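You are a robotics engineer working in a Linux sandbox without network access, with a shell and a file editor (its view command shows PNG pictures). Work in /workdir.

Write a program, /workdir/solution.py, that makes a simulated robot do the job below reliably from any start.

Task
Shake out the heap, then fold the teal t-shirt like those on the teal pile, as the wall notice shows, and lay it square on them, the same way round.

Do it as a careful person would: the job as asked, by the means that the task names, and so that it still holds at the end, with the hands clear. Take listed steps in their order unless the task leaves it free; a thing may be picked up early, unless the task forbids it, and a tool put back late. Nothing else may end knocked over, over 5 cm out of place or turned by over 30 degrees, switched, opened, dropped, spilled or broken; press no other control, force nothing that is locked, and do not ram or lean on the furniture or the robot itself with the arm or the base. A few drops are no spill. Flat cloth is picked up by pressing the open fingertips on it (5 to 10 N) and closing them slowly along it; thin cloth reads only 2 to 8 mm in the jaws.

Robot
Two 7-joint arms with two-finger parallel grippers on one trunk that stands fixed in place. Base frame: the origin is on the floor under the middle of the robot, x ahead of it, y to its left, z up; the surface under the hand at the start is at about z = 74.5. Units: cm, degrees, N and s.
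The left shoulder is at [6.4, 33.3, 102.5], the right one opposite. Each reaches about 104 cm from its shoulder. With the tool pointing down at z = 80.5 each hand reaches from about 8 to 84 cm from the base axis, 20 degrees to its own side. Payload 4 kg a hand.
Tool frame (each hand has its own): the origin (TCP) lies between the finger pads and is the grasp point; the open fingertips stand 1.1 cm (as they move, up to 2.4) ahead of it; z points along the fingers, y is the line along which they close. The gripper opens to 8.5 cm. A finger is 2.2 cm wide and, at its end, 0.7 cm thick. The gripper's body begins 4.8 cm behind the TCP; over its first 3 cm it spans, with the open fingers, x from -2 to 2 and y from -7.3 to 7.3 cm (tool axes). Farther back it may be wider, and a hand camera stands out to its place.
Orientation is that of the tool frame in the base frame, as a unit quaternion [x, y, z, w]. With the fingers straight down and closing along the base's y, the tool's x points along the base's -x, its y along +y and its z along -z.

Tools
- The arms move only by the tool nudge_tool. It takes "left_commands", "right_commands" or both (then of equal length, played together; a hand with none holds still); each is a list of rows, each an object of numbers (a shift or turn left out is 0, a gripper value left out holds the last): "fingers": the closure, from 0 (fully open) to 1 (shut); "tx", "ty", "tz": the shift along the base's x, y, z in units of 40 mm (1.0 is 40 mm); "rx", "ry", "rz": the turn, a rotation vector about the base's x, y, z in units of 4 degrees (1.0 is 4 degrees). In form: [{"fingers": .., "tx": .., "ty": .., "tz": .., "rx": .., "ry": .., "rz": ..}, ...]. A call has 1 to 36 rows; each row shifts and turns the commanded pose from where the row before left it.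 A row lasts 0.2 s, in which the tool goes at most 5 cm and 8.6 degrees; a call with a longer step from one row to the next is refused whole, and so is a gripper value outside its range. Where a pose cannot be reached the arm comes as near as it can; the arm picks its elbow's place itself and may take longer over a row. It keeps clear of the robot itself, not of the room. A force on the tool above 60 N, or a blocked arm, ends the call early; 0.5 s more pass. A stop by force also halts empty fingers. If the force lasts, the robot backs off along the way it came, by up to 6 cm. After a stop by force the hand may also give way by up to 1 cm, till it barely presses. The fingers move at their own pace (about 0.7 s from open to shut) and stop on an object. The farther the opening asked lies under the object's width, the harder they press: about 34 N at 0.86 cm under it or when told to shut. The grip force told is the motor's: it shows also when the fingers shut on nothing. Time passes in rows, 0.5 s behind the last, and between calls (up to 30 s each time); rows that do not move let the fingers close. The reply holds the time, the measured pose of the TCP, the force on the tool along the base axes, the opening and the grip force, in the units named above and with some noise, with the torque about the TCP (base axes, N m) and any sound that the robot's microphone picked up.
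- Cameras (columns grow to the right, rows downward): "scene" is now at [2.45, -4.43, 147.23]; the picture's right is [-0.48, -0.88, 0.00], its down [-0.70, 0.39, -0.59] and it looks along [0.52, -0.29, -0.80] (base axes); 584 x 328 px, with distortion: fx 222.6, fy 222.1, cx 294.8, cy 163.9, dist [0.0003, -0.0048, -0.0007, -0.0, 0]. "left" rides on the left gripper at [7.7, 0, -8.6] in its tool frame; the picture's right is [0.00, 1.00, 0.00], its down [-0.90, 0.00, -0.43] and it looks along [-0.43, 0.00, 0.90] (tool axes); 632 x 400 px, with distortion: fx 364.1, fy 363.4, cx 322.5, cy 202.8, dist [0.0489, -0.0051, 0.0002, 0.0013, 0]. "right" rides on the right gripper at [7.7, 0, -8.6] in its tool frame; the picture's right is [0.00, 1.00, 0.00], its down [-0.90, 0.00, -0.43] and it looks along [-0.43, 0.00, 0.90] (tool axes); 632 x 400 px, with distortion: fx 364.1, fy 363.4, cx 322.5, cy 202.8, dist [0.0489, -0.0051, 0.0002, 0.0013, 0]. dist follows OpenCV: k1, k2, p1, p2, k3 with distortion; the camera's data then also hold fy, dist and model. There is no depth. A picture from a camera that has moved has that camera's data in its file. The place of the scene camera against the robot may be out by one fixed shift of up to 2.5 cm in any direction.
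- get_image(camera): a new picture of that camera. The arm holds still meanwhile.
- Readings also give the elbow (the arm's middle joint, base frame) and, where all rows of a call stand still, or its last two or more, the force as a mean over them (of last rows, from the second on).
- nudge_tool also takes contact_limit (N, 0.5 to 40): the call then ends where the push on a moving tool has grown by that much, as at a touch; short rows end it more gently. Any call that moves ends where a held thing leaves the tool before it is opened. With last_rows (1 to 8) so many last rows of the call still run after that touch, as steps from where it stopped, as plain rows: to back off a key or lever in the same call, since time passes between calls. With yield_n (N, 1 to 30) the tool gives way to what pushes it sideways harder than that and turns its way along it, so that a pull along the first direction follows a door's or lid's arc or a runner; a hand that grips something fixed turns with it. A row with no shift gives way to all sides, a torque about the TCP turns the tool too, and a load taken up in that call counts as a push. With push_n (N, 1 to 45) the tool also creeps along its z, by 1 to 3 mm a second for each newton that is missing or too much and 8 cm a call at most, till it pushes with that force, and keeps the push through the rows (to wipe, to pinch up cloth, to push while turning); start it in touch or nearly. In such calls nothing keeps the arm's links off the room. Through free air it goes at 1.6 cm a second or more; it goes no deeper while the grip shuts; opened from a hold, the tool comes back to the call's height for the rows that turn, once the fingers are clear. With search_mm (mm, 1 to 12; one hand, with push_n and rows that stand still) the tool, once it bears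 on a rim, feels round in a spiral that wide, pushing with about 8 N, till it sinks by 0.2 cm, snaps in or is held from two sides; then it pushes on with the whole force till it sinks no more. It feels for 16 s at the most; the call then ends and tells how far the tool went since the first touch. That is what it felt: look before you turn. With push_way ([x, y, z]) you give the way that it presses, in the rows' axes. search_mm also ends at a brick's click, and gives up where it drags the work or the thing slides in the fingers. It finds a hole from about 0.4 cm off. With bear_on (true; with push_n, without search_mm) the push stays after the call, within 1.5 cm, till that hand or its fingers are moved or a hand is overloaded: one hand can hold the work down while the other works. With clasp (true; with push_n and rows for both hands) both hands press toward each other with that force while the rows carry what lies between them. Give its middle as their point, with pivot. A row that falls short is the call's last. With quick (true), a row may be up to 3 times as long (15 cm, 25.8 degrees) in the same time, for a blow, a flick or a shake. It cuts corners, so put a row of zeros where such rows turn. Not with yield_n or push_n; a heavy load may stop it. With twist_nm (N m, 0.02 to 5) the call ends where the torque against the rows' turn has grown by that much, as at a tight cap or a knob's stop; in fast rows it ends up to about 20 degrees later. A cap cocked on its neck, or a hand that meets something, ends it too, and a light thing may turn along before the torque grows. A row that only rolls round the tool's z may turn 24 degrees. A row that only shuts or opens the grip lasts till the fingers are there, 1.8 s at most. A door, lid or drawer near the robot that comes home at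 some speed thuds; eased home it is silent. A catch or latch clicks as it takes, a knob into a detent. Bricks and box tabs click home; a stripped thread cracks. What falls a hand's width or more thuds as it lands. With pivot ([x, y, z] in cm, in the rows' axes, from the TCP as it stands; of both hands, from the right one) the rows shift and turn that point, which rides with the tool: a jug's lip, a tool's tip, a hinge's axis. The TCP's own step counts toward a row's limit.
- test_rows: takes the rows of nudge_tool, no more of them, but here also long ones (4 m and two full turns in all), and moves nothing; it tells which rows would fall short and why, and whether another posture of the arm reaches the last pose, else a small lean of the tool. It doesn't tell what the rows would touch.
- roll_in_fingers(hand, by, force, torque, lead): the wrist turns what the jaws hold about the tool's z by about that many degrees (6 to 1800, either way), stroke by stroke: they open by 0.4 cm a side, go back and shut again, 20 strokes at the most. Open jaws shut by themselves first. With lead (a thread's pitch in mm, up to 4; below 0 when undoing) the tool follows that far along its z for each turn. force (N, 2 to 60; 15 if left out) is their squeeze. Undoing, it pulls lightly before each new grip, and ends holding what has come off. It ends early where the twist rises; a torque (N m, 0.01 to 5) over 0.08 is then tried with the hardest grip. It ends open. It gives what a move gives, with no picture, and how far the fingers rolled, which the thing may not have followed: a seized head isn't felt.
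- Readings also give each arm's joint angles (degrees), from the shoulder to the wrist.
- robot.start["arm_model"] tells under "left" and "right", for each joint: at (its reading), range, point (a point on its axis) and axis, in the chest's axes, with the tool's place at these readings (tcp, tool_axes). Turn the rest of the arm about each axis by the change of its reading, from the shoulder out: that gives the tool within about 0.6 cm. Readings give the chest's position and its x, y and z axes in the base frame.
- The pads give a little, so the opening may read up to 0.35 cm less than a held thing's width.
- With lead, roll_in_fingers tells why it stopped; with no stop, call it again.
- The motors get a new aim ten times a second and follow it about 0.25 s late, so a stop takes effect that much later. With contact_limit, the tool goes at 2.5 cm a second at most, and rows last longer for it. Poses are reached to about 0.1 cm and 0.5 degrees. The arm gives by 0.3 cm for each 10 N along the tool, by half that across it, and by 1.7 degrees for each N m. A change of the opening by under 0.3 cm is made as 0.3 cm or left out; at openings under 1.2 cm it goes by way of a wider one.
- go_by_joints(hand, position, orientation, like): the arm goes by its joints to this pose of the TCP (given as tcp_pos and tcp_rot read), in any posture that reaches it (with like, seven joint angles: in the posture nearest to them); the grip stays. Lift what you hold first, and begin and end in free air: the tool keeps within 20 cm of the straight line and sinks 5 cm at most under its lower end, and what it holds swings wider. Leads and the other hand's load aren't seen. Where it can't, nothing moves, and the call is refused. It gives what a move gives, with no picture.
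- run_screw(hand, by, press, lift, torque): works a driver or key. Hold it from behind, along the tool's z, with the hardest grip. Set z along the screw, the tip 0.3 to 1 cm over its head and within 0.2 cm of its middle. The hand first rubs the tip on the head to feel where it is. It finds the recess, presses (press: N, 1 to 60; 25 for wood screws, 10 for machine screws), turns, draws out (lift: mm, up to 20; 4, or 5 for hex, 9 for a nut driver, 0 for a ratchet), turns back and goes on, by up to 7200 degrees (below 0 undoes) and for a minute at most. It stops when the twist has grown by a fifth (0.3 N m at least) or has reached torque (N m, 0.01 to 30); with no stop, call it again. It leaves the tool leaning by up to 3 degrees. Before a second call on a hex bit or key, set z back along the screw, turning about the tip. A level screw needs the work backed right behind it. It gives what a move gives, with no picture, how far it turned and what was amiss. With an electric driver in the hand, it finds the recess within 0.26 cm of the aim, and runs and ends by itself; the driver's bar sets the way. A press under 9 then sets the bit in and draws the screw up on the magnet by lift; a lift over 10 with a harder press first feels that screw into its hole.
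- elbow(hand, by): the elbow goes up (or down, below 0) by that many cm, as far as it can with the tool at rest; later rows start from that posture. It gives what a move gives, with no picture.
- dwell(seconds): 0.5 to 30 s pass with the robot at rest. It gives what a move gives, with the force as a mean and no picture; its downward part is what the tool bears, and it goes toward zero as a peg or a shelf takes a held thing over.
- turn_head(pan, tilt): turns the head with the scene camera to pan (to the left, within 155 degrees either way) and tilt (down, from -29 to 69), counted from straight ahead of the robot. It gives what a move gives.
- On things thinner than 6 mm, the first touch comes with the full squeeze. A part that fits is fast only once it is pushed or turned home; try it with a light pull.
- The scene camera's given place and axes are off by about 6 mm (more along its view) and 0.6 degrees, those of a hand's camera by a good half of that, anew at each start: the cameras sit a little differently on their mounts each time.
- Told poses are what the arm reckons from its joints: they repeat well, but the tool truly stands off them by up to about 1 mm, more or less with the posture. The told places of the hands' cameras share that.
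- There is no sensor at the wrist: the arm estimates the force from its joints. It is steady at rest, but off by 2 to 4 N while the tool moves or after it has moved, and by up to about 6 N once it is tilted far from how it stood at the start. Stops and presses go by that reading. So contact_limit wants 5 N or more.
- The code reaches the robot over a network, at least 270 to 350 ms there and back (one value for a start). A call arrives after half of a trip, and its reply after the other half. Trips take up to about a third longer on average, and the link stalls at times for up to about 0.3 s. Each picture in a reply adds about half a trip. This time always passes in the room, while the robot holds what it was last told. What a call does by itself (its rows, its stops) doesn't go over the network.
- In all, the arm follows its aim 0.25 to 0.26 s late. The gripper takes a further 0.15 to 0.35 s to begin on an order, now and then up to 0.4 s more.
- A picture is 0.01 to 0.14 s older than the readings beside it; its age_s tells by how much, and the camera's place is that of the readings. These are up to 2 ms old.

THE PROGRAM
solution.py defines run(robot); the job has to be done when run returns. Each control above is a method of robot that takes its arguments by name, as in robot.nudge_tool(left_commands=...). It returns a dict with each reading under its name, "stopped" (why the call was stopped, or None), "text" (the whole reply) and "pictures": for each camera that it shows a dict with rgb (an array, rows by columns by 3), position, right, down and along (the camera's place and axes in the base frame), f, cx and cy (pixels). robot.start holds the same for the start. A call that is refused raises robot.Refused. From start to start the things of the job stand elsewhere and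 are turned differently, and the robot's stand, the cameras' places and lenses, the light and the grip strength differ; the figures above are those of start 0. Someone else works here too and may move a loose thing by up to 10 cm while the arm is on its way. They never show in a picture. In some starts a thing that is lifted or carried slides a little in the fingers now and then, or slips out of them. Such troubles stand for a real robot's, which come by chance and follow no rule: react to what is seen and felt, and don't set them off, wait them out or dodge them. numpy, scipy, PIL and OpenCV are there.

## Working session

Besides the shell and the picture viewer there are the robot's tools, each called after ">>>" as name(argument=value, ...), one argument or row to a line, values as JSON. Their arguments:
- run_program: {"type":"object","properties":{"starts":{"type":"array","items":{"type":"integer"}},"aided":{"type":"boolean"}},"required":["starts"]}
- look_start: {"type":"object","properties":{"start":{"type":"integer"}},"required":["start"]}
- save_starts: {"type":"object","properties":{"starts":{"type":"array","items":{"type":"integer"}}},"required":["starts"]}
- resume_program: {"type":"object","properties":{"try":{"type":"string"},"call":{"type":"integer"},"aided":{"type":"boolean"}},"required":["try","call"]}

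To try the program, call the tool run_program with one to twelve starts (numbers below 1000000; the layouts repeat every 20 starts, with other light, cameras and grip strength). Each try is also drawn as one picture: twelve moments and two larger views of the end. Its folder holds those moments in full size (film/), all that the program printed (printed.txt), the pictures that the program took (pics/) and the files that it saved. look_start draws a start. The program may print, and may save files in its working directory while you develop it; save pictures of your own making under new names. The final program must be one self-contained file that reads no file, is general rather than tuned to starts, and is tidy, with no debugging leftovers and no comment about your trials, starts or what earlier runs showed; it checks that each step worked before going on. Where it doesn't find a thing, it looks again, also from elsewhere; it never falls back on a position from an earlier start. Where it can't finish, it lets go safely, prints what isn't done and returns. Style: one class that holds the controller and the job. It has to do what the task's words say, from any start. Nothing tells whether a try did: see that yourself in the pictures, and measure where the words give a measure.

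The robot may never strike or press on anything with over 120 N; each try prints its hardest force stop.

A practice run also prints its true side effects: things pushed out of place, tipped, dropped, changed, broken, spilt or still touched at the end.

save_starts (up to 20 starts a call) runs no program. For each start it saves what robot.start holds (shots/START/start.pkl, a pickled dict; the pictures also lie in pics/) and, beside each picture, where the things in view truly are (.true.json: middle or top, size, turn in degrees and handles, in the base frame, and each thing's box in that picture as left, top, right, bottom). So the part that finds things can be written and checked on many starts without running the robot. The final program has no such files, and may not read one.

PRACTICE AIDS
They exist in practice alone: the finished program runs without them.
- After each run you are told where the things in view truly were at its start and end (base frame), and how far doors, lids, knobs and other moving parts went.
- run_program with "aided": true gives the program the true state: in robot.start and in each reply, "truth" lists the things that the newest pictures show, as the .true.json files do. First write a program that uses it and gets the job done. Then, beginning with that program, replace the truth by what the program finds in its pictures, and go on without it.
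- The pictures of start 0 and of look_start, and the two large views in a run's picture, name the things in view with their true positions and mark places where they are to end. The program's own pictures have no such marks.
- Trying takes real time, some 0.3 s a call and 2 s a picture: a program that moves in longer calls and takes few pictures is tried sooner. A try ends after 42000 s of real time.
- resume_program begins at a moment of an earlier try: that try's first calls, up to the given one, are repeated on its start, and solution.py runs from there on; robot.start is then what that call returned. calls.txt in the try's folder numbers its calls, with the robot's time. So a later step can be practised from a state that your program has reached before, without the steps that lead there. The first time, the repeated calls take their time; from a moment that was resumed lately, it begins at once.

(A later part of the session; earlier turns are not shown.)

```bash
cd /workdir/dev; cat src/a_base.py
```

```text
"""Shake out the teal t-shirt, fold it as the wall notice shows and lay it on the pile.

Places are given in the table's frame: u runs to the right along the table, v away from the
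robot and z up from its top, in cm. A *frame* is (u, v, turn) of a thing lying on the table.
A *pose* of a hand is (u, v, z) of its shut fingertips, their lean from straight down toward
u and v, and the heading of the hand's camera, in degrees.

Only the right hand reaches the pile, and it takes two hands to lay the folded shirt down flat.
So the pile is slid to where both reach, and slid back with the shirt on it.
"""
import re
from types import SimpleNamespace

import cv2
import numpy as np
from scipy import ndimage
from scipy.spatial.transform import Rotation
from scipy.stats import siegelslopes

L, R = "left", "right"
AXES = np.array([[-1, -1, 0], [1, -1, 0], [0, 0, 2 ** .5]]) / 2 ** .5   # u, v, z in the base frame
ORIGIN = np.array([0, 0, 74.5])
NEAR_EDGE, BACK_EDGE = 48.6, 120.5
SHOULDER = {L: AXES @ ([6.4, 33.3, 102.5] - ORIGIN), R: AXES @ ([6.4, -33.3, 102.5] - ORIGIN)}
UPPER_ARM, FOREARM, HAND, FINGERTIP = 42.08, 31.44, 33.35, 2.4
ELBOW_ROLL = {L: -8, R: -18}            # the third joint's angle in the posture that the arms keep
OPEN, EMPTY = 8.5, 0.1                  # openings: widest, and less than any cloth reads

PARKED = np.array([-28, 38, 16, 1, 15, 85])      # the left hand's pose when it is not needed

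# One half of the flat shirt, from the middle of its hem, and the size of a folded one.
HEM, PIT, CUFF, TIP = (25, 0), (25.3, 40), (30, 38.8), (37, 50.5)
SLEEVE_TOP, SHOULDER_END, NECK, NAPE = (30, 56.3), (20.5, 61.2), (7.4, 65.8), (2.5, 64.1)
WIDTH, LENGTH, PILE_TOP = 28.6, 36.5, 3.9
HALF = np.array([WIDTH, LENGTH]) / 2
STRIP = np.array([24.8, 28.2])          # the widths at hem and shoulders with the sides in
LEFT_PART = np.array([11.8, 12.5])      # how much of that lies left of the shirt's middle; turning over evens it out

OPENED = np.array([-3, 53, -6])         # the frame in which the shirt is laid out to be looked over
LAID = np.array([-16, 53, -1])          # the frame in which it is laid out for folding
PACKAGE = np.array([-22.5, 72.5, 9])    # the frame from which the folded shirt is turned over
ATTEMPTS, LAYS, PATIENCE = 16, 3, 650   # no new attempt is begun after PATIENCE seconds

# The map that pictures are drawn onto.
PIXELS = 4.0
MAP_U, MAP_V = np.meshgrid(np.arange(-66, 104, 1 / PIXELS), np.arange(36, 121, 1 / PIXELS))
MAP_CORNER = np.array([MAP_U[0, 0], MAP_V[0, 0]])


def unit(azimuth):
    angle = np.radians(azimuth)
    return np.stack([np.cos(angle), np.sin(angle)], -1)


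def bearing(way):
    return np.degrees(np.arctan2(way[..., 1], way[..., 0]))


def place(frame, points):
    """Where points given in a frame (or in each of many frames) lie on the table."""
    frame, points = np.asarray(frame, float), np.asarray(points, float)
    if frame.ndim > 1 and points.ndim > 1:
        frame = frame[:, None]
    turn = frame[..., 2]
    return frame[..., :2] + points[..., :1] * unit(turn) + points[..., 1:] * unit(turn + 90)


def within(frame, points):
    """Points on the table, as seen from a frame."""
    return place([0, 0, -frame[2]], np.asarray(points) - frame[:2])


def outline(corners, side=1, step=1.0):
    """Evenly spaced points and their outward normals along an anticlockwise polyline."""
    corners = np.array(corners, float)
    run = np.r_[0, np.cumsum(np.linalg.norm(np.diff(corners, axis=0), axis=1))]
    marks = np.arange(step / 2, run[-1], step)
    points = np.stack([np.interp(marks, run, corners[:, k]) for k in (0, 1)], 1)
    normals = unit(bearing(np.gradient(points, axis=0)) - 90)
    return np.stack([points, normals]) * [side, 1]


# ---------------------------------------------------------------- poses of the hands

def pose(at, height, azimuth=90.0, tilt=0.0, heading=None):
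    """Fingertips over `at`, leaning by `tilt` toward `azimuth`."""
    return np.r_[at[:2], height, tilt * unit(azimuth), azimuth if heading is None else heading]


def shifted(p, way=(0, 0), up=0.0):
    return p + np.r_[way, up, 0, 0, 0]


def attitude(p):
    """The tool's axes (as columns) in the table's frame."""
    p = np.asarray(p)
    lean = Rotation.from_rotvec(np.radians(np.stack([p[..., 4], -p[..., 3], 0 * p[..., 3]], -1)))
    down = Rotation.from_euler("xz", np.stack([0 * p[..., 5] + 180, p[..., 5]], -1), degrees=True)
    return (lean * down).as_matrix()


def pose_from(tips, axes, near):
    """The pose of these tool axes, with its heading unwound to lie near `near`."""
    lean = np.degrees(np.arccos(np.clip(-axes[2, 2], -1, 1))) * unit(bearing(axes[:, 2]))
    heading = -bearing((attitude(np.r_[tips, lean, 0]).T @ axes)[:, 0])
    return np.r_[tips, lean, (heading - near + 180) % 360 - 180 + near]


def pointing(lean):
    tilt = np.radians(np.linalg.norm(lean, axis=-1, keepdims=True))
    return np.concatenate([np.sin(tilt) * unit(bearing(lean)), -np.cos(tilt)], -1)


def strain(hand, tips, way):
    """How far the elbow and the wrist go beyond their easy range with the fingers along `way`."""
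    wrist = np.asarray(tips) - HAND * way - SHOULDER[hand]
    out = np.hypot(wrist[..., 0], wrist[..., 1])
    span = np.hypot(out, wrist[..., 2])
    elbow = np.arccos(np.clip((span ** 2 - UPPER_ARM ** 2 - FOREARM ** 2) / (2 * UPPER_ARM * FOREARM), -1, 1))
    slope = np.arctan2(out, wrist[..., 2]) + elbow \
        - np.arctan2(FOREARM * np.sin(elbow), UPPER_ARM + FOREARM * np.cos(elbow))
    outward = (way[..., :2] * wrist[..., :2]).sum(-1) / out
    bend = np.degrees(np.arccos(np.clip(np.sin(slope) * outward + np.cos(slope) * way[..., 2], -1, 1)))
    bend *= np.sign(np.cos(slope) * outward - np.sin(slope) * way[..., 2])
    excess = [20 * (span - 71.2), 6 * (np.degrees(elbow) - 141), 3 * (10 - bend), 3 * (bend - 105), 3 * (12 - out)]
    return np.maximum(excess, 0).sum(0)


def eased(hand, p):
    """The pose, leaning more or less where the arm needs it."""
    way = p[3:5] + 8 * unit(bearing(p[:2] - SHOULDER[hand][:2]))
    more = np.arange(-60, 100, .5)
    leans = p[3:5] + more[:, None] * unit(bearing(way))
    return np.r_[p[:3], leans[np.argmin(np.abs(more) + strain(hand, p[:3], pointing(leans)))], p[5]]


def fingertip_retreat(gap):
    """How far open fingertips stand behind shut ones."""
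    return 1.3 * (gap / OPEN) ** 2.6


def stance(hand, at, closing, gap, height=0.0, scoop=0.0, pitch=0.0, heading=None, firm=False):
    """A reachable pose whose lower fingertip rests at `height`, the jaws' middle over `at`.

    The jaws close along azimuth `closing` (if `firm`, exactly; else the tips are kept level
    instead). They lean by `scoop` that way, and by about `pitch` toward the camera's heading.
    """
    wanted = bearing(at - SHOULDER[hand][:2]) if heading is None else heading
    square = closing + 90 + 180 * np.round((wanted - closing - 90) / 180)
    swing, bank = ([0.], np.arange(-10, 11, 2.)) if firm else (np.arange(-60, 61, 2.), [0.])
    swing, bank, nod = (g.ravel() for g in np.meshgrid(swing, bank, np.arange(-30, 66, 1.)))
    sideways = (bank + scoop) * np.sign(unit(closing) @ unit(square + 90))
    axes = Rotation.from_euler("yxz", np.c_[nod, 180 + sideways, square + swing], degrees=True).as_matrix()
    cost = np.abs(swing) + 1.5 * np.abs(bank) + .7 * np.abs(nod - pitch)
    axes = axes[np.argmin(cost + strain(hand, np.r_[at, height + 1], axes[:, :, 2]))]
    tips = np.r_[at, height] + fingertip_retreat(gap) * axes[:, 2]
    tips[:2] += .8 * np.clip(4 * axes[2, 0], -1, 1) * axes[:2, 0]
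    tips[2] += 1.1 * abs(axes[2, 0]) + (gap / 2 + .7) * abs(axes[2, 1])
    return pose_from(tips, axes, square)


def abreast(near, far, span):
    """The far hand's poses, each moved along v until it is `span` from the near hand's."""
    near, far = np.array(near), np.array(far)
    far[:, 1] = near[:, 1] + np.sqrt(span ** 2 - (far[:, 0] - near[:, 0]) ** 2 - (far[:, 2] - near[:, 2]) ** 2)
    return {L: near, R: far}


def arc(start, end, rise):
    """Waypoints that carry a held edge over from one pose to another."""
    shape = (.1, .4), (.4, 1), (.6, 1), (.88, .5), (1, 0)
    return [shifted(start + (end - start) * share, up=rise * part) for share, part in shape]


# ---------------------------------------------------------------- pictures

def project(picture, points):
    """Pixel places of points given in the table's frame."""
    camera = np.array([picture[k] for k in ("right", "down", "along")], float)
    seen = (points @ AXES + ORIGIN - np.array(picture["position"], float)) @ camera.T
    x, y = (seen[..., k] / np.maximum(seen[..., 2], 1e-3) for k in (0, 1))
    k1, k2, p1, p2, k3 = picture["dist"]
    r2 = np.minimum(x * x + y * y, 4)
    radial = 1 + k1 * r2 + k2 * r2 ** 2 + k3 * r2 ** 3
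    return np.float32([picture["f"] * (x * radial + 2 * p1 * x * y + p2 * (r2 + 2 * x * x)) + picture["cx"],
                       picture["fy"] * (y * radial + p1 * (r2 + 2 * y * y) + 2 * p2 * x * y) + picture["cy"]])


def blurred(image, sigma):
    return cv2.GaussianBlur(image.astype(np.float32), (0, 0), sigma)


def unhidden(picture, gap):
    """The pixels of a hand's camera that its own fingers leave free."""
    free = np.ones(picture["rgb"].shape[:2], np.float32)
    tip = FINGERTIP + .1 - fingertip_retreat(gap)
    profile = (-.15, tip), (1.2, tip), (-.15, -3), (2.2, -1.5), (4.5, -5)
    for side in (-1, 1):
        finger = np.array([[x, side * (gap / 2 + y), z] for x in (-1.3, 1.3) for y, z in profile])
        seen = (finger - [7.7, 0, -8.6]) @ np.array([[0, 1, 0], [-.9, 0, -.43], [-.43, 0, .9]]).T
        pixels = seen[:, :2] / seen[:, 2:] * picture["f"] + [picture["cx"], picture["cy"]]
        cv2.fillConvexPoly(free, cv2.convexHull(pixels.astype(np.int32)), 0)
    free[:3] = 0
    return cv2.erode(free, np.ones((9, 9)))


def top_view(picture, gap, height):
    """A hand's picture on the map, for things at this height: what is seen, and what is teal."""
    cols, rows = project(picture, np.dstack([MAP_U, MAP_V, 0 * MAP_U + height]))
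    rgb = cv2.remap(blurred(picture["rgb"], .7), cols, rows, cv2.INTER_LINEAR)
    seen = cv2.remap(unhidden(picture, gap), cols, rows, cv2.INTER_LINEAR) > .99
    hue = np.log((rgb[..., 1] + rgb[..., 2]) / 2 + 6) - np.log(rgb[..., 0] + 6)
    on_table = seen & (MAP_V > NEAR_EDGE + 1.5)
    table_hue = min(np.percentile(hue[on_table], 20), .2) if on_table.any() else 0
    teal = ndimage.binary_opening(seen & (hue > table_hue + .2))
    foot = AXES @ (picture["position"] - ORIGIN)
    slant = np.where(seen, np.hypot(MAP_U - foot[0], MAP_V - foot[1]) / foot[2], np.inf)
    return SimpleNamespace(rgb=rgb, seen=seen, teal=teal, slant=slant)


def merged(views):
    """One map from several, each place taken from the view that looks down on it most steeply."""
    best = np.argmin([view.slant for view in views], axis=0)
    rows, cols = np.indices(best.shape)
    return SimpleNamespace(**{name: np.array([vars(view)[name] for view in views])[best, rows, cols]
                              for name in vars(views[0])})


def patch(view, near, least=40):
    """The patch of cloth nearest to a place, with its rim and the distance from that; or None."""
    away, nearest = ndimage.distance_transform_edt(~view.seen, return_indices=True)
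    labels, _ = ndimage.label(ndimage.binary_fill_holes(view.teal[tuple(nearest)] & (away < 6 * PIXELS)))
    large = np.bincount(labels[view.seen], minlength=labels.max() + 1) > least * PIXELS ** 2
    large[0] = False
    if not large.any():
        return None
    off = np.where(large[labels], np.hypot(MAP_U - near[0], MAP_V - near[1]), np.inf)
    mask = labels == labels.flat[np.argmin(off)]
    outside = ndimage.distance_transform_edt(~mask) - ndimage.distance_transform_edt(mask) + mask - .5
    outside = ndimage.gaussian_filter(outside / PIXELS, 1)
    rim = max(cv2.findContours(mask.astype(np.uint8), cv2.RETR_EXTERNAL, cv2.CHAIN_APPROX_NONE)[0], key=len)
    rim = outline(rim[::-1, 0] / PIXELS + MAP_CORNER, step=.5)[0]
    ink = mask & view.seen & ~view.teal
    return SimpleNamespace(
        mask=mask, seen=view.seen.astype(np.float32), outside=outside, slope=np.gradient(outside, 1 / PIXELS)[::-1],
        rim=rim, points=np.c_[MAP_U[mask], MAP_V[mask]], ink=np.c_[MAP_U[ink], MAP_V[ink]],
        printed=ink.sum() / PIXELS ** 2)


def sample(field, points):
    cells = (np.asarray(points) - MAP_CORNER) * PIXELS
    return ndimage.map_coordinates(field, [cells[..., 1], cells[..., 0]], order=1, mode="nearest")


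def fit(cloth, shape, guesses, tolerance=.8, scales=(4, 3, 2, 2, 1.5, 1, 1, .8, .8, .8)):
    """The frame in which an outline best follows the patch's rim, and the share of it that does."""
    frames = np.atleast_2d(np.array(guesses, float))
    for scale in (*scales, None):
        points = place(frames, shape[0])
        miss, seen = sample(cloth.outside, points), sample(cloth.seen, points) > .9
        slope = np.stack([sample(s, points) for s in cloth.slope], -1)
        alike = seen & ((slope * place(frames * [0, 0, 1], shape[1])).sum(-1) > .3)
        if scale:
            arm = points - frames[:, None, :2]
            rate = np.dstack([slope, np.radians(slope[..., 1] * arm[..., 0] - slope[..., 0] * arm[..., 1])])
            weight = alike / (1 + (miss / scale) ** 2) ** 2
            normal = np.einsum("gp,gpi,gpj->gij", weight, rate, rate) + np.diag([.2, .2, .02])
            pull = np.einsum("gp,gpi,gp->gi", weight, rate, miss)
            frames = frames - np.linalg.solve(normal, pull[..., None])[..., 0]
    share = (alike * np.exp(-(miss / tolerance) ** 2 / 2)).sum(1) / np.maximum(seen.sum(1), .7 * seen.shape[1])
    return frames[np.argmax(share)], share.max()


def beneath(cloth, shape, frame):
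    """The frame nearest to this one in which an outline lies wholly under the patch."""
    outside = np.maximum(cloth.outside - .4, 0)
    bare = SimpleNamespace(outside=outside, slope=cloth.slope, seen=cloth.seen * (outside > 0))
    return fit(bare, shape, frame, scales=(5,) * 4)[0]


def edge_along(cloth, start, azimuth, reach):
    """Where a line from inside the patch leaves it, if that is in view; else None."""
    line = start + np.arange(0, reach, .05)[:, None] * unit(azimuth)
    beyond = np.nonzero(sample(cloth.outside, line) > 0)[0]
    if len(beyond) and beyond[0] and sample(cloth.seen, line[beyond[:1]])[0] > .9:
        return line[beyond[0]]
    return None


def fold_line(cloth, frame, side, stations):
    """The frame along a long edge of the patch, and how far anything sticks out beyond it."""
    edge = [edge_along(cloth, place(frame, [0, y]), frame[2] + 90 - 90 * side, 45) for y in stations]
    edge = [point for point in edge if point is not None]
    if len(edge) < len(stations) / 2:
        raise RuntimeError("the shirt's edge is not in view")
    across, along = within(frame, edge).T
    slope, offset = siegelslopes(across, along)
    line = np.r_[place(frame, [offset, 0]), frame[2] - np.degrees(np.arctan(slope))]
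    return line, np.max(side * within(line, edge)[:, 0])


def grain(picture):
    """The fine pattern of the cloth in a hand's picture, with bold edges toned down."""
    shade = np.log(picture["rgb"].astype(np.float32).sum(2) + 10)
    fine = blurred(shade, .7) - blurred(shade, 3)
    return unhidden(picture, OPEN) * fine / np.sqrt(blurred(fine ** 2, 2) + 1e-6)


def relief(pictures, frame):
    """Places on the pile, in its frame, and how high the cloth stands above it there.

    The height is the one at which the grain of the cloth agrees best between the pictures.
    """
    places = np.dstack(np.meshgrid(*(np.arange(-half, half, .2) for half in HALF - (1, 2.7))))
    on_table, heights = place(frame, places), np.arange(-1, 7, .15)
    grains = [grain(picture) for picture in pictures]
    agreement = []
    for height in PILE_TOP + heights:
        points = np.dstack([on_table, np.full(places.shape[:2], height)])
        seen = [cv2.remap(pattern, *project(picture, points), cv2.INTER_LINEAR)
                for picture, pattern in zip(pictures, grains)]
        agreement.append(sum(seen[i] * seen[j] for i in range(len(seen)) for j in range(i)))
    best = ndimage.gaussian_filter(np.array(agreement), (1, 5, 5)).argmax(0)
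    return places, blurred(ndimage.median_filter(heights[best], 9), 2)


def humps(places, heights):
    """The tops of the humps that stand out of a relief, the highest first."""
    tops = (heights == ndimage.maximum_filter(heights, 25)) & (heights > np.median(heights) + 1.4)
    spots = []
    for spot in places[tops][np.argsort(-heights[tops])]:
        if all(np.linalg.norm(spot - other) > 3 for other in spots):
            spots.append(spot)
    return spots[:5]


def protrusion(cloth, near=None):
    """The end of the lobe that sticks out most from a heap (near a place), and where it points."""
    depth = -cloth.outside
    radius = min(7, depth.max() - 1)
    beyond = ndimage.distance_transform_edt(depth < radius) / PIXELS
    rim = cloth.rim[(sample(cloth.seen, cloth.rim) > .9) & (cloth.rim[:, 1] > NEAR_EDGE + 2)]
    off = 0 if near is None else np.maximum(np.linalg.norm(rim - near, axis=1) - 8, 0)
    tip = rim[np.argmax(sample(beyond, rim) - off)]
    return tip, outward(cloth, tip)


def outward(cloth, tip):
    """The azimuth in which the patch points at a place on its rim."""
    return bearing(tip - cloth.points[np.linalg.norm(cloth.points - tip, axis=1) < 8].mean(0))


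def around(frame, shift, turn):
    """Guesses near a frame, turned about the middle of the shirt's body."""
    middle = np.array([0, 35])
    return [np.r_[place(frame, middle) + [du, dv] - place([0, 0, frame[2] + dt], middle), frame[2] + dt]
            for du in (-shift, 0, shift) for dv in (-shift, 0, shift) for dt in (-turn, 0, turn)]


def sleeve(side, cuff=(CUFF, TIP)):
    """The outline of one sleeve, on to beyond the neck."""
    beyond = np.array([NAPE, NECK, np.add(NECK, SHOULDER_END) / 2]) * [-1, 1]
    return outline([*cuff, SLEEVE_TOP, SHOULDER_END, NECK, NAPE, *beyond], side)


def flank(side):
    return outline([(10, 0), HEM, (PIT[0], PIT[1] - 5)], side)


def sleeve_top(frame, side):
    """The grip on the upper edge of a sleeve that lies in this frame."""
    return dict(at=place(frame, [29 * side, 53.3]), closing=frame[2] - 15 * side, gap=5.5, pitch=10)


def box(cloth):
    """The frame and the size of the upright rectangle that a folded shirt fills."""
    def spans(turn, share):
        return np.percentile(place([0, 0, -turn], cloth.rim), [share, 100 - share], axis=0)
    turn = min(np.arange(-40, 40, .5), key=lambda t: np.prod(np.diff(spans(t, 4), axis=0)))
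    low, high = np.c_[spans(turn, 9)[:, 0], spans(turn, 1.5)[:, 1]]
    return np.r_[place([0, 0, turn], (low + high) / 2), turn], high - low
```

```bash
cd /workdir/dev; cat src/b_ctl.py src/c_grip.py src/d1_open.py
```

```text
class ShirtFolder:
    """Drives the two arms and does the job. A step that goes wrong raises RuntimeError."""

    def __init__(self, robot):
        self.robot = robot
        self.reading = robot.start
        self.poses = {}                 # where each hand will be once the queued rows have run
        self.rows = []                  # per row: hand -> (pose, opening or None)
        self.pile = None                # the pile's frame when last seen
        self.pile_shape = None          # its outline then, in that frame
        self.home = None                # the pile's own frame, while it stands elsewhere
        self.package = None             # the folded shirt's frame and size
        self.end = None                 # a place near which an end of the shirt was left
        self.stacked = False            # whether the shirt may lie on the pile
        for hand in (L, R):
            self.resync(hand)

    # ------------------------------------------------------------ moving

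    def measured(self, hand):
        """The place of the hand's TCP and its axes, in the base frame."""
        axes = Rotation.from_quat(self.reading[hand + "_tcp_rot"]).as_matrix()
        return np.array(self.reading[hand + "_tcp_pos"]), axes

    def resync(self, hand):
        tcp, axes = self.measured(hand)
        tips = AXES @ (tcp + FINGERTIP * axes[:, 2] - ORIGIN)
        self.poses[hand] = pose_from(tips, AXES @ axes, self.poses[hand][5] if hand in self.poses else 90)

    def gap(self, hand):
        return self.reading[hand + "_finger_gap"]

    def holds(self, hand):
        return EMPTY < self.gap(hand) < 1.4

    def go(self, paths, step=4.8, turn=8.0, gaps=None):
        """Queue a joint move of the hands through their waypoints (or to a single pose)."""
        paths = {hand: list(np.atleast_2d(path)) for hand, path in paths.items()}
        count = max(map(len, paths.values()))
        fine, effort = {}, 1e-9
        for hand, path in paths.items():
            path = [self.poses[hand]] * (count + 1 - len(path)) + path
            between = [eased(hand, p) for a, b in zip(path, path[1:]) for p in np.linspace(a, b, 17)[1:]]
            fine[hand] = np.array(path[:1] + between)
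            axes = attitude(fine[hand])
            shifts = np.linalg.norm(np.diff(fine[hand][:, :3] - FINGERTIP * axes[:, :, 2], axis=0), axis=1)
            turns = np.degrees(Rotation.from_matrix(axes[1:] @ axes[:-1].transpose(0, 2, 1)).magnitude())
            effort = np.maximum(effort, np.maximum(shifts / step, turns / turn))
            self.poses[hand] = fine[hand][-1]
        run = np.r_[0, np.cumsum(effort)]
        for mark in np.linspace(0, run[-1], int(np.ceil(run[-1])) + 1)[1:]:
            self.rows.append({hand: (np.array([np.interp(mark, run, column) for column in fine[hand].T]),
                                     (gaps or {}).get(hand)) for hand in paths})

    def creep(self, gaps, count, way=(0, 0), up=.05):
        """Queue rows that barely move, while the fingers go to these openings."""
        for _ in range(count):
            for hand in gaps:
                self.poses[hand] = shifted(self.poses[hand], way, up)
            self.rows.append({hand: (self.poses[hand], gap) for hand, gap in gaps.items()})

    def pause(self, hands, count):
        """Queue rows in which the hands rest and keep their grip."""
        self.creep(dict.fromkeys(hands), count)

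    def commands(self, hand, rows, longest):
        tcp, axes = self.measured(hand)
        commands = []
        for row in rows:
            p, gap = row.get(hand, (None, None))
            shift = turn = np.zeros(3)
            if p is not None:
                aim = AXES.T @ attitude(p)
                shift = p[:3] @ AXES + ORIGIN - FINGERTIP * aim[:, 2] - tcp
                turn = Rotation.from_matrix(aim @ axes.T).as_rotvec(degrees=True)
                shift = shift * min(1, 4.98 * longest / (np.linalg.norm(shift) + 1e-9))
                turn = turn * min(1, 8.55 * longest / (np.linalg.norm(turn) + 1e-9))
                tcp, axes = tcp + shift, Rotation.from_rotvec(turn, degrees=True).as_matrix() @ axes
            commands.append(dict(zip(("tx", "ty", "tz", "rx", "ry", "rz"), (np.r_[shift, turn] / 4).tolist())))
            if gap is not None:
                commands[-1]["fingers"] = float(np.clip(1 - gap / OPEN, 0, 1))
        return commands

    def play(self, closing=(), **options):
        """Run the queued rows, and check that the hands got there and kept what they held."""
        rows, self.rows = self.rows, []
        while rows:
            part = rows[:int(np.ceil(len(rows) / np.ceil(len(rows) / 36)))]
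            hands = [hand for hand in (L, R) if any(hand in row for row in part)]
            self.reading = self.robot.nudge_tool(
                **{hand + "_commands": self.commands(hand, part, 3 if options.get("quick") else 1) for hand in hands},
                **options)
            stop, text = self.reading["stopped"], self.reading["text"]
            row = re.search(r"(?:stopped in|arm can:) row (\d+)", text)
            short = re.search(r"short by ([\d.]+) cm", text)
            empty = [hand for hand in (L, R) if self.gap(hand) < EMPTY and hand not in closing]
            trouble = None
            if empty:
                trouble = f"the cloth slipped out of the {empty[0]} hand"
            elif "out of reach" in text:
                trouble = None if row and short and float(short.group(1)) < 2.5 else "a place is out of reach"
            elif stop and "contact_limit" not in options and not (row and "left the tool" in text):
                trouble = f"a move was stopped: {stop}"
            if trouble or "contact_limit" in options:
                for hand in (L, R):
                    self.resync(hand)
                if trouble:
                    raise RuntimeError(trouble)
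                return
            rows = rows[max(1, int(row.group(1)) - (not short)) if row else len(part):]

    # ------------------------------------------------------------ looking

    def picture(self, hand):
        return self.robot.get_image(camera=hand)["pictures"][hand]

    def view(self, hand, height=.4):
        return top_view(self.picture(hand), self.gap(hand), height)

    def look(self, spots, height=.4, park=True):
        """Bring the right hand over these places, open, and return what its camera sees."""
        views = []
        for spot in np.atleast_2d(spots) - [0, 6]:
            here = self.poses[R]
            azimuth = np.clip(bearing(spot - SHOULDER[R][:2]) + 5, 62, 95)
            paths = {R: [shifted(here, up=max(0, 14 - here[2])), pose(spot, 51, azimuth, 22, 90)]}
            if park and not np.allclose(self.poses[L], PARKED, atol=2):
                paths[L] = self.aside()
            self.go(paths, gaps={R: OPEN})
            self.play()
            views.append(self.view(R, height))
        for hand in (L, R) if park else (R,):
            self.straighten(hand)
        return merged(views)

    def straighten(self, hand):
        """Bring the elbow high and a little outward, out of the other arm's way."""
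        like = np.array(self.reading[hand + "_joint angles"], float)
        roll = ELBOW_ROLL[hand]
        if abs(like[2] - roll) < (12 if hand == L else 20):
            return
        tips, bend = self.poses[hand], np.radians(like[3])
        wrist = (tips[:3] - HAND * pointing(tips[3:5]) - SHOULDER[hand]) @ AXES
        out = np.hypot(*wrist[:2])
        pitch = np.arctan2(out, wrist[2]) - np.arctan2(np.sin(bend), UPPER_ARM / FOREARM + np.cos(bend))
        swing = np.degrees(np.arctan2(FOREARM * np.sin(bend) * np.sin(np.radians(roll)), out))
        like[[0, 1, 2, 4]] = bearing(wrist) * (1 if hand == R else -1) + swing, np.degrees(pitch), roll, -roll
        try:
            self.reading = self.robot.go_by_joints(
                hand=hand, position=list(self.reading[hand + "_tcp_pos"]),
                orientation=list(self.reading[hand + "_tcp_rot"]), like=like.tolist())
        except self.robot.Refused:
            self.reading = self.robot.elbow(hand=hand, by=20)

    def shirt_in(self, view, near):
        """The patch of cloth nearest to a place, leaving out the pile."""
        across, along = within(self.pile, np.dstack([MAP_U, MAP_V])).transpose(2, 0, 1)
        view.seen &= (across < -WIDTH / 2 - 2) | (across > WIDTH / 2 + 6) | (np.abs(along) > LENGTH / 2 + 4)
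        cloth = patch(view, near)
        if cloth is None:
            raise RuntimeError("the shirt is not in view")
        return cloth

    # ------------------------------------------------------------ gripping

    def bear(self, hands, force, deeper=.4):
        """Lower or raise fingertips that touch until they press with about this force."""
        lowest = {hand: self.poses[hand][2] - deeper for hand in hands}
        for _ in range(5):
            lack = {hand: force - self.reading[hand + "_ft_force"][2] for hand in hands}
            down = {hand: np.clip(newtons / 18, -1, self.poses[hand][2] - lowest[hand])
                    for hand, newtons in lack.items() if abs(newtons) > 5}
            moves = {hand: shifted(self.poses[hand], up=-by) for hand, by in down.items() if abs(by) > .1}
            if not moves:
                return
            self.go(moves)
            self.play()

    def pinch(self, grips, force=8.0, rise=2.0):
        """Press the open fingertips on the cloth and close them; try wider if they come up empty.

        `grips` holds the arguments of each hand's stance.
        """
        for wider in (0, 1.5, 3):
            opening = {hand: grip["gap"] + wider for hand, grip in grips.items()}
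            spots = {hand: stance(hand, **{**grip, "gap": opening[hand]}) for hand, grip in grips.items()}
            if wider:
                self.creep(opening, 4)
            else:
                self.go({hand: shifted(p, up=8) for hand, p in spots.items()}, gaps=opening)
            self.go({hand: shifted(p, up=2) for hand, p in spots.items()})
            self.go({hand: shifted(p, up=-force / 25) for hand, p in spots.items()}, step=1.5)
            self.play()
            self.bear(spots, force)
            self.creep(dict.fromkeys(spots, 0), round(1.5 + max(opening.values())), (.03, .03), .015)
            self.go({hand: shifted(self.poses[hand], up=rise + force / 25) for hand in spots})
            self.play(closing=spots)
            if max(map(self.gap, spots)) > .85:
                self.creep(dict.fromkeys(spots, 0), 2)
                self.play(closing=spots)
            grips = {hand: grip for hand, grip in grips.items() if not self.holds(hand)}
            if not grips:
                return
        raise RuntimeError("the fingers did not get hold of the cloth")

    def release(self, hands, azimuth, stroke=0.0, gap=2.2):
        """Queue: open a little, stroke the held edge out toward `azimuth`, and rise."""
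        self.creep(dict.fromkeys(hands, gap), 4, .15 * unit(azimuth), .02)
        if stroke:
            self.go({hand: shifted(self.poses[hand], stroke * unit(azimuth)) for hand in hands}, step=2)
        self.go({hand: shifted(self.poses[hand], up=6) for hand in hands})

    def aside(self):
        """The left hand's way to its place off the table."""
        here = self.poses[L]
        return [np.r_[(here[:2] + PARKED[:2]) / 2, max(here[2], 15), (here[3:] + PARKED[3:]) / 2], PARKED]

    # ------------------------------------------------------------ shaking out

    def find_heap(self):
        """The shirt's patch, seen from right above, wherever it lies on the table."""
        for near in np.array([(-10, 75), (-35, 75), (20, 75), (-10, 102)], float):
            try:
                middle = self.shirt_in(self.look(near, 1.0), near).points.mean(0)
            except RuntimeError:
                continue
            u, v = np.clip(middle, (-25, 62), (30, 95))
            cloth = self.shirt_in(self.look((u, v), 1.0), middle)
            if sample(cloth.seen, cloth.rim).mean() < .9:
                cloth = self.shirt_in(self.look([(u, 64), (u, 96)], 1.0), middle)
            return cloth
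        raise RuntimeError("the shirt is not on the table")

    def hang_and_shake(self):
        """Lift the heap by an end that sticks out, shake it, and lay it down full length."""
        tip, azimuth = protrusion(self.find_heap(), self.end)
        self.end = None
        self.pinch({R: dict(at=tip - 2.8 * unit(azimuth), closing=azimuth + 90, gap=6, height=.2)})
        top = pose((-50, 67), 84, 145, 90)
        self.go({R: [shifted(self.poses[R], up=22), top]})
        self.play()
        for _ in range(3):
            self.go({R: shifted(top, (4, 0), -7)}, step=14, turn=24)
            self.pause([R], 1)
            self.go({R: top}, step=14, turn=24)
            self.pause([R], 1)
        self.play(quick=True)
        self.go({R: [pose((-21, 66), 64, 125, 62),      # a shallow touchdown makes the lower end trail, not fold under
                     pose((-1, 65), 45, 110, 40), pose((33, 64), 11, 80, 0)]})
        self.go({L: pose((-31, 52), 30, 90, 30)}, gaps={L: OPEN})
        self.play()

    def spread_by_the_ends(self):
        """Take the other end too, and lay the shirt down hanging between the hands."""
        cloth = self.shirt_in(self.view(L, 1.0), (-25, 64))
        tail = cloth.rim[np.argmin(cloth.rim[:, 0])]
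        if np.linalg.norm(tail - self.poses[R][:2]) < 53:
            self.let_go()
            self.end = tail
            raise RuntimeError("the shirt was not held by an end")
        azimuth = outward(cloth, tail)
        self.pinch({L: dict(at=tail - 3 * unit(azimuth), closing=azimuth + 90, gap=6.5, height=.2)})
        span = np.linalg.norm(self.poses[R][:2] - self.poses[L][:2]) + 2.5
        right = np.sqrt(span ** 2 - 12 ** 2) - 34
        self.go({L: [pose((-32, 68), 22, 92, 50), pose((-34, 77), 51.5, 95, 88), pose((-34, 77), 43, 95, 80),
                     pose((-34, 54), 12, 95, 30), pose((-34, 49), 4, 95, 20)],
                 R: [pose((right - 2, 78), 25, 90, 30), pose((right, 89), 53.5, 112, 70),
                     pose((right, 89), 45, 108, 60), pose((right, 63), 13, 80, 5), pose((right, 58), 5, 70, 0)]})
        self.release([R], -90, gap=5)

    def lay_by_a_side(self):
        """Take the sleeve that now lies free, and lay the shirt down to the right, collar away."""
        held, dropped = self.poses[L][:2], self.poses[R][:2]
        way, diagonal = bearing(dropped - held), bearing(np.add(TIP, HEM))
        cloth = self.shirt_in(self.look((-2, 78), park=False), (0, 70))
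        fits = []
        for side, end in ((-1, HEM), (1, TIP)):         # the left hand has a corner of the hem, or a sleeve
            turn = way + side * (diagonal + 12)
            guess = np.r_[held - place([0, 0, turn], [2.5 - end[0], end[1]]), turn]
            fits.append(fit(cloth, sleeve(side), around(guess, 5, 12)))
        (frame, share), (_, other_share) = fits
        if share < max(.5, other_share) or frame[2] < -65:      # most likely a sleeve: begin again from that end
            self.lay_aside()
            self.end = self.poses[L][:2]
            self.let_go()
            raise RuntimeError("no sleeve lies free beside the end that is held")
        self.pinch({R: sleeve_top(frame, -1)})
        self.lay_to_the_right(50.5)

    def draw_taut(self, near, far, widest):
        """Lift the held side to these poses and part the hands till it pulls. Returns their span."""
        slack = np.clip(widest - np.linalg.norm(self.poses[R][:3] - self.poses[L][:3]), 1, 10)
        for span in widest - np.arange(0, slack, 2.5)[::-1]:
            self.go(abreast([near], [far], span))
            self.play()
            tension = AXES[1] @ np.subtract(self.reading["left_ft_force"], self.reading["right_ft_force"]) / 2
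            if tension > 6:
                return span - min((tension - 3) / 7, 5)
        return widest

    def lay_to_the_right(self, span):
        """Hang the shirt from the side that the hands hold, and lay it down with that side on the right."""
        span = self.draw_taut(pose((-28, 52), 24, 90, 35), pose((-20, 0), 30, 95, 50), span)
        self.go(abreast([pose((-32, 45), 58, 92, 55)], [pose((-42, 0), 69.5, 122, 80)], span))
        self.pause((L, R), 2)
        self.go(abreast([pose((-29, 55), 45, 90, 45), pose((9, 55.5), 10, 60, 30, 70), pose((16, 55.5), 4, 52, 30, 65)],
                        [pose((-25, 0), 53, 110, 70), pose((20, 0), 11, 88, 28), pose((27, 0), 4, 84, 25)], span))
        self.release((L, R), 0, gap=4.5)
```

```bash
cd /workdir/dev; cat src/d2_fold.py src/e_pile.py; cat u1.py | head -30
```

```text
    # ------------------------------------------------------------ folding

    def find_side(self, side, guess):
        """One side of the open shirt: the frames of its body and its sleeve, and the corner of its hem."""
        spots = place(guess, [[14 * side, 8], [0, 38], [20 * side, 50]])
        cloth = self.shirt_in(self.look(np.maximum(spots, (-20, 60))), place(guess, [0, 35]))
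        body, body_share = fit(cloth, flank(side), around(guess, 5, 8))
        arm, _ = fit(cloth, sleeve(side), around(body, 3, 8))
        _, arm_share = fit(cloth, sleeve(side, cuff=()), arm, scales=(1, 1))
        corner = edge_along(cloth, place(body, [17 * side, 2.5]), body[2] + 90 - 90 * side, 11)
        self.end = place(guess, [TIP[0] * side, TIP[1]])
        if body_share < .45 or arm_share < .55 or corner is None:
            raise RuntimeError("the shirt does not lie open")
        return SimpleNamespace(side=side, cloth=cloth, body=body, arm=arm, corner=corner,
                               slack=within(arm, corner)[1] - 2.5, flat=body_share > .6 and arm_share > .78)

    def take_side(self, found, far=None):
        """Pinch a side at its hem and its sleeve. Returns how far apart the two grips lay."""
        turn = found.body[2]
        near = dict(at=found.corner - 1.1 * found.side * unit(turn), closing=turn - 20 * (found.side > 0),
                    gap=4.5, pitch=10)
        far = far or sleeve_top(found.arm, found.side)
        self.pinch({L: near, R: far}, rise=1.5)
        return np.linalg.norm(far["at"] - near["at"])

    def fold_sides(self):
        """Lay the shirt out until it lies flat and face down, and fold both sides in."""
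        for _ in range(LAYS):
            found = self.find_side(-1, OPENED)
            if found.cloth.printed < 20:
                if found.slack > 8:
                    raise RuntimeError("the hem is turned up")
                self.fold_left_side(found)
                found = self.find_side(1, LAID)
                if self.fold_right_side(found):
                    return
            self.lay_to_the_right(self.take_side(found) + np.clip(found.slack, 0, 10))
        raise RuntimeError("the shirt does not come to lie flat")

    def fold_left_side(self, found):
        """Lift the shirt by its left side, lay it out smooth, and fold that side in."""
        span = self.take_side(found) + np.clip(found.slack, 0, 2.5) + .3
        u, v = LAID[:2] + (0, 3.5)
        near = [pose((u + 5, v), 25, 80, 30), pose((u + 19, v), 52, 72, 50), pose((u + 30, v), 60, 60, 58),
                pose((u + 29.5, v), 46, 60, 52), pose((u - 8, v), 9, 85, 20), pose((u - 20, v), 3.5, 90, 20)]
        far = [pose((u - 1, 0), 29, 100, 45), pose((u + 22, 0), 61, 102, 65), pose((u + 40, 0), 68, 98, 70),
               pose((u + 27.5, 0), 53, 104, 58), pose((u - 10, 0), 14, 104, 45), pose((u - 21, 0), 6, 115, 52)]
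        self.go(abreast(near, far, span))
        self.play()
        ends = abreast([pose((u - 2.5, v + .3), 2, 90, 15)], [pose((u + 2.4, 0), 2.8, 98, 40)], span - .3)
        self.go({hand: arc(self.poses[hand], ends[hand][0], rise) for hand, rise in ((L, 2), (R, 5))}, step=3.5)
        self.release((L, R), 0, stroke=4.5)

    def fold_right_side(self, found):
        """Fold the other side in, if it lies flat and the first fold is straight and well placed."""
        cloth, arm = found.cloth, found.arm
        line, bulge = fold_line(cloth, found.body, -1, np.arange(4, 57, 2))
        halves = within(line, [found.body[:2], place(arm, [0, NAPE[1]])])[:, 0]
        tip = cloth.rim[np.argmin(np.linalg.norm(cloth.rim - place(arm, np.add(TIP, (4, 0))), axis=1))]
        tucked = TIP[0] - within(arm, tip)[0]
        astray = np.abs(halves - LEFT_PART).max()
        if not found.flat or bulge > 2 or astray > 3 or tucked > 6.5 or found.slack > 5.5:
            return False
        self.take_side(found, dict(at=tip - unit(line[2]), closing=line[2], gap=4.5, pitch=10))
        corner, tip = within(line, [found.corner, tip])
        rippled = np.clip(2 * PIT[0] - corner[0] - (LAID[0] + .85 - line[0]), 0, 4)    # hem that is not in view
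        width = STRIP[1] + np.clip(halves[1] - LEFT_PART[1], -1.2, 1)
        ends = {L: [2 * STRIP[0] + 7.7 - corner[0] - 1.5 * rippled, corner[1] + 1.5],
                R: [2 * width + 3 - tip[0], tip[1]]}
        paths = {}
        for hand, height, rise in ((L, 2, 3), (R, 2.8, 8)):
            lean_u, lean_v, heading = self.poses[hand][3:]
            mirrored = np.r_[place(line, ends[hand]), height, -lean_u, lean_v, 180 - heading]
            paths[hand] = arc(self.poses[hand], mirrored, rise)
        self.go(paths, step=3.5)
        self.release((L, R), line[2] + 180, stroke=4.5)
        return True

    def find_strip(self):
        """The shirt with its sides in: its patch, the frame along its left edge and the grips on its hem."""
        cloth = self.shirt_in(self.look(place(LAID, [[0, 50], [0, 30], [0, 10]]), .8), place(LAID, [0, 33]))
        frame, size = box(cloth)
        self.end = place(frame, size / 2)
        frame[:2] = place(frame, [0, -size[1] / 2])
        (left, right), bulges = zip(*(fold_line(cloth, frame, side, np.arange(4, 57, 2)) for side in (-1, 1)))
        widths = within(left, place(right, [[0, 4], [0, 56]]))[:, 0]
        if np.abs(widths - STRIP).max() > 3.5 or max(bulges) > 2.5 or abs(size[1] - NECK[1]) > 4:
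            raise RuntimeError("the sides are not folded in neatly")
        hem, _ = fold_line(cloth, np.r_[place(left, [widths[0] / 2, 10]), left[2] - 90], 1, np.arange(-9, 9.1, 1.5))
        grips = {}
        for hand, side in ((L, -1), (R, 1)):
            edge = edge_along(cloth, place(hem, [-3, 0]), hem[2] + 90 * side, 20)
            if edge is None:
                raise RuntimeError("the hem is not in view")
            along = side * np.clip(side * within(hem, edge)[1] - 2.5, 8, 13)
            edge = edge_along(cloth, place(hem, [-3, along]), hem[2], 6)
            at = place(hem, [np.clip(0 if edge is None else within(hem, edge)[0], -1, 1) - .6, along])
            grips[hand] = dict(at=at, closing=left[2] + 90, gap=4, scoop=6, firm=True, heading=180)
        return cloth, left, grips

    def fold_hem(self):
        """Draw the shirt nearer by its hem, see where the collar has come to, and lay the hem up."""
        cloth, left, grips = self.find_strip()
        rim = within(left, cloth.rim)
        rim, top = np.roll(rim, -np.argmin(rim[:, 1]), axis=0), rim[:, 1].max()
        shoulders = outline(rim[rim[:, 1] > top - 18])
        marks = {hand: within(left, grips[hand]["at"]) + (apart, 0) for hand, apart in ((L, -.3), (R, .3))}
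        at_hem, at_chest = (rim[np.abs(rim[:, 1] - y) < .6, 0].min() for y in (marks[L][1] + 2.5, top - 10))
        inset = np.clip(2.7 + at_chest - at_hem, 0, 2.7)    # turning over shifts the hem to the left
        start = (grips[L]["at"][1] + grips[R]["at"][1]) / 2
        self.pinch(grips)
        self.go({hand: [pose(place(left, mark + (0, v - start)), height, 90, lean, self.poses[hand][5])
                        for v, height, lean in ((43, 9, 0), (29.5, 23, 0), (44, 25, 8), (52, 23, 20))]
                 for hand, mark in marks.items()}, step=4)
        self.play()

        expected = np.r_[place(left, [0, 83.5 - left[1] - top]), left[2]]
        view = self.view(L, .8)
        view.seen &= MAP_V > 64
        cloth = self.shirt_in(view, place(expected, [WIDTH / 2, top - 6]))
        frame, share = fit(cloth, shoulders, around(expected, 3, 4))
        if share < .6:
            frame = expected
        fold = top - .75 - LENGTH
        self.go({hand: [pose(place(frame, [x + inset, 2 * fold - y - short]), height, 90, lean, self.poses[hand][5])
                        for short, height, lean in ((13.5, 16, 10), (2, 3, 0 if hand == L else -20))]
                 for hand, (x, y) in marks.items()}, step=4)
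        self.release((L, R), frame[2] + 90, stroke=3.5)

    # ------------------------------------------------------------ the pile

    def view_pile(self, near):
        """The patch of the pile, with whatever lies on it; or None."""
        return patch(self.look(near, PILE_TOP + (.3 if self.stacked else -.6)), near, least=300)

    def find_pile(self, near):
        """Look at the pile from right above it, and note its frame and its outline."""
        shape = self.pile_shape if self.stacked else outline(HALF * [(-1, .75), (-1, -1), (1, -1), (1, .75)])
        for _ in range(4):
            cloth = self.view_pile(near)
            if cloth is None:
                near = np.array([(near[0] + 30) % 90, 78.])
                continue
            for guess in (near, cloth.points.mean(0)):
                frame, share = fit(cloth, shape, [np.r_[guess, turn] for turn in range(-30, 31, 15)])
                if share > .45 and np.linalg.norm(frame[:2] - near) < 9:
                    self.pile, rim = frame, within(frame, cloth.rim)
                    if self.pile_shape is None or np.all(np.abs(rim) < HALF + 6):      # nothing else touches it
                        self.pile_shape = outline(rim)
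                    return frame
            near = frame[:2]
        raise RuntimeError("the pile is not in view")

    def push_pile(self, goal):
        """Slide the pile along one arc to a frame, with both open fingertips against a long side."""
        start = self.pile
        turn, chord = goal[2] - start[2], goal[:2] - start[:2]
        way = within(np.r_[0, 0, start[2] + turn / 2], chord)
        side = -np.sign(way[0])
        offset = np.clip((side * WIDTH / 2 * way[1] - 300 * np.radians(turn)) / way[0], -11, 11)
        frames = [np.r_[start[:2] + share * place([0, 0, turn * (share - 1) / 2], chord), start[2] + turn * share]
                  for share in np.linspace(0, 1, 7)]

        def against(frame, clear):
            at = place(frame, [side * (WIDTH / 2 + 1.1 + clear), offset])
            return stance(R, at, frame[2] + 90, OPEN, .35, pitch=0 if side > 0 else 25, heading=0, firm=True)

        ready = against(start, 3.5)
        self.go({R: [shifted(ready, up=16), shifted(ready, up=4.5)]}, gaps={R: OPEN})
        self.play()
        self.go({R: ready})
        self.play(contact_limit=15)
        if self.poses[R][2] > ready[2] + 1.5:           # the fingers came down on something
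            return self.find_pile(start[:2])
        self.go({R: against(start, -1)}, step=1.2)
        self.go({R: [against(frame, 0) for frame in frames[1:]]}, step=3)
        self.go({R: against(goal, 3.5)}, step=2)
        self.play()
        return self.find_pile(goal[:2])

    def move_pile(self, goal, tolerance):
        """Push the pile until it lies near a frame: within `tolerance` across, along and in turn."""
        for _ in range(6):
            miss = np.r_[within(goal, self.pile[:2]), self.pile[2] - goal[2]]
            if np.all(np.abs(miss) < tolerance):
                return
            if abs(miss[0]) < max(1.5 * abs(miss[1]), abs(miss[2]) / 3):     # too near to steer: take a new run
                self.push_pile(np.r_[place(self.pile, [12 if goal[0] < 40 else -12, 0]), self.pile[2]])
            elif abs(miss[0]) > 30 and self.stacked:
                turn = (self.pile[2] + 2 * bearing(goal - self.pile) + goal[2]) / 4
                self.push_pile(np.r_[(self.pile + goal)[:2] / 2, turn])
            else:
                self.push_pile(goal)
        raise RuntimeError("the pile did not go where it was pushed")
"""u1.py K[:t0[:t1]]...: top views of a run without a log; pictures a few seconds apart are merged"""
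from v2 import *
RUN=os.environ.get('RUN','031')
def shots(k):
    r=f'{RUN}_start{k}'; fs=sorted(f for f in glob.glob(f'/workdir/runs/{r}/pics/*.png') if not os.path.basename(f).startswith('000'))
    C=[l.split() for l in open(f'/workdir/runs/{r}/calls.txt') if l[0].isdigit()]; C=[(int(c[0]),float(c[1])) for c in C if c[3]=='get_image']
    out=[]
    for (n,t),f in zip(C,fs):
        p=os.path.basename(f)[:-4]
        if out and n-out[-1].n<=2 and t-out[-1].t<5 and 'right' in p and 'right' in out[-1].pics[-1]: out[-1].pics.append(p); out[-1].n=n; out[-1].t=t
        else: out.append(types.SimpleNamespace(run=r,pics=[p],n=n,t=t))
    return out
def view(g,h=.4): return x.merged([x.top_view(pic(g.run,n),8.5,h) for n in g.pics])
if __name__=='__main__':
    ims=[]
    for a in sys.argv[1:]:
        k,t0,t1=(a.split(':')+['0','9999'][len(a.split(':'))-1:])
        for g in shots(k):
            if float(t0)<=g.t<=float(t1):
                if x.AXES[0]@(np.array(pic(g.run,g.pics[0])['position'])-x.ORIGIN)>40 and not os.environ.get('ALL'): continue
                ims.append(draw(view(g),eval(os.environ.get('BOX','(-52,44,40,121)')),[],sc=float(os.environ.get('SC',.9)),label=f'{k} #{g.n} {g.t:.0f}s'))
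    sheet(ims,int(os.environ.get('C',6))); print(len(ims))
```

```bash
cd /workdir/dev; head -20 v2.py; time python3 w5.py
```

```text
"""viewer for the final-style code: from v2 import *; x = module of src/*"""
import glob,json,types,os,sys
import numpy as np,cv2
from PIL import Image
x=types.ModuleType('x'); exec(''.join(open(f).read() for f in sorted(glob.glob('/workdir/dev/src/[a-y]*_*.py'))),x.__dict__)
np.set_printoptions(precision=1,suppress=True,linewidth=170)
def pic(run,n):
    f=glob.glob(f'/workdir/runs/{run}/pics/{n:03d}_*.png') if isinstance(n,int) else [f'/workdir/runs/{run}/pics/{n}.png']
    p=json.load(open(f[0][:-4]+'.json')); p['rgb']=np.array(Image.open(f[0]).convert('RGB')); return p
def draw(v,box,pts=(),sc=2,label='',grid=True):
    im=np.where(v.seen[...,None],v.rgb,v.rgb*.4); im=(255*(im/255)**.75).clip(0,255).astype(np.uint8)
    c=lambda p:(np.asarray(p)-x.MAP_CORNER)*x.PIXELS
    (a,b),(d,e)=c((box[0],box[2])).astype(int),c((box[1],box[3])).astype(int); im=cv2.resize(im[b:e,a:d],None,fx=sc,fy=sc,interpolation=cv2.INTER_CUBIC)[::-1].copy()
    q=lambda p:(int((p[0]-box[0])*4*sc+sc/2),int(im.shape[0]-(p[1]-box[2])*4*sc-sc/2))
    if grid:
        for u in range(-60,100,10): cv2.line(im,q((u,box[2])),q((u,box[2]+1)),(0,0,0)); cv2.putText(im,str(u),q((u,box[2]+1)),0,.35,(0,0,0))
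        for w in range(40,121,10): cv2.line(im,q((box[0],w)),q((box[0]+1,w)),(0,0,0)); cv2.putText(im,str(w),q((box[0]+1,w)),0,.35,(0,0,0))
    for k,P in enumerate(pts):
        P=np.atleast_2d(P)
        for p in P: cv2.circle(im,q(p),1 if len(P)>8 else 3,[(255,0,0),(255,255,0),(255,0,255),(255,255,255)][k%4],-1)
68 109 moved [0. 0. 0.] miss/over before 0.9 0.9  after 0.9 0.9
68 118 moved [0. 0. 0.] miss/over before 0.8 0.9  after 0.8 0.9
74 105 moved [0. 0. 0.] miss/over before 1.5 1.5  after 1.5 1.5
74 114 moved [0. 0. 0.] miss/over before 1.6 1.6  after 1.6 1.6
71 105 moved [0. 0. 0.] miss/over before 2.7 1.4  after 2.7 1.4
71 111 moved [0. 0. 0.] miss/over before 1.7 1.4  after 1.7 1.4
71 343 moved [0. 0. 0.] miss/over before 3.4 1.6  after 3.4 1.6
71 348 moved [0. 0. 0.] miss/over before 0.3 1.4  after 0.3 1.4
64 105 moved [0. 0. 0.] miss/over before 3.8 1.3  after 3.8 1.3
64 111 moved [0. 0. 0.] miss/over before 1.7 0.7  after 1.7 0.7
75 219 moved [0. 0. 0.] miss/over before 2.3 0.8  after 2.3 0.8
75 224 moved [0. 0. 0.] miss/over before 1.9 0.9  after 1.9 0.9
77 112 moved [0. 0. 0.] miss/over before 1.9 1.4  after 1.9 1.4
77 121 moved [0. 0. 0.] miss/over before 2.4 1.9  after 2.4 1.9
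78 124 moved [0. 0. 0.] miss/over before 3.8 4.8  after 3.8 4.8
78 129 moved [0. 0. 0.] miss/over before 1.1 1.6  after 1.1 1.6
80 111 moved [0. 0. 0.] miss/over before 2.3 2.7  after 2.3 2.7
80 120 moved [0. 0. 0.] miss/over before 2.4 2.8  after 2.4 2.8
81 113 moved [0. 0. 0.] miss/over before 2.2 1.3  after 2.2 1.3
81 122 moved [0. 0. 0.] miss/over before 2.3 1.3  after 2.3 1.3
83 115 moved [0. 0. 0.] miss/over before 1.5 1.1  after 1.5 1.1
83 124 moved [0. 0. 0.] miss/over before 1.5 1.2  after 1.5 1.2
85 115 moved [0. 0. 0.] miss/over before 1.5 1.1  after 1.5 1.1
85 124 moved [0. 0. 0.] miss/over before 1.3 1.0  after 1.3 1.0
real	0m13.011s
user	0m12.399s
sys	0m0.649s
```

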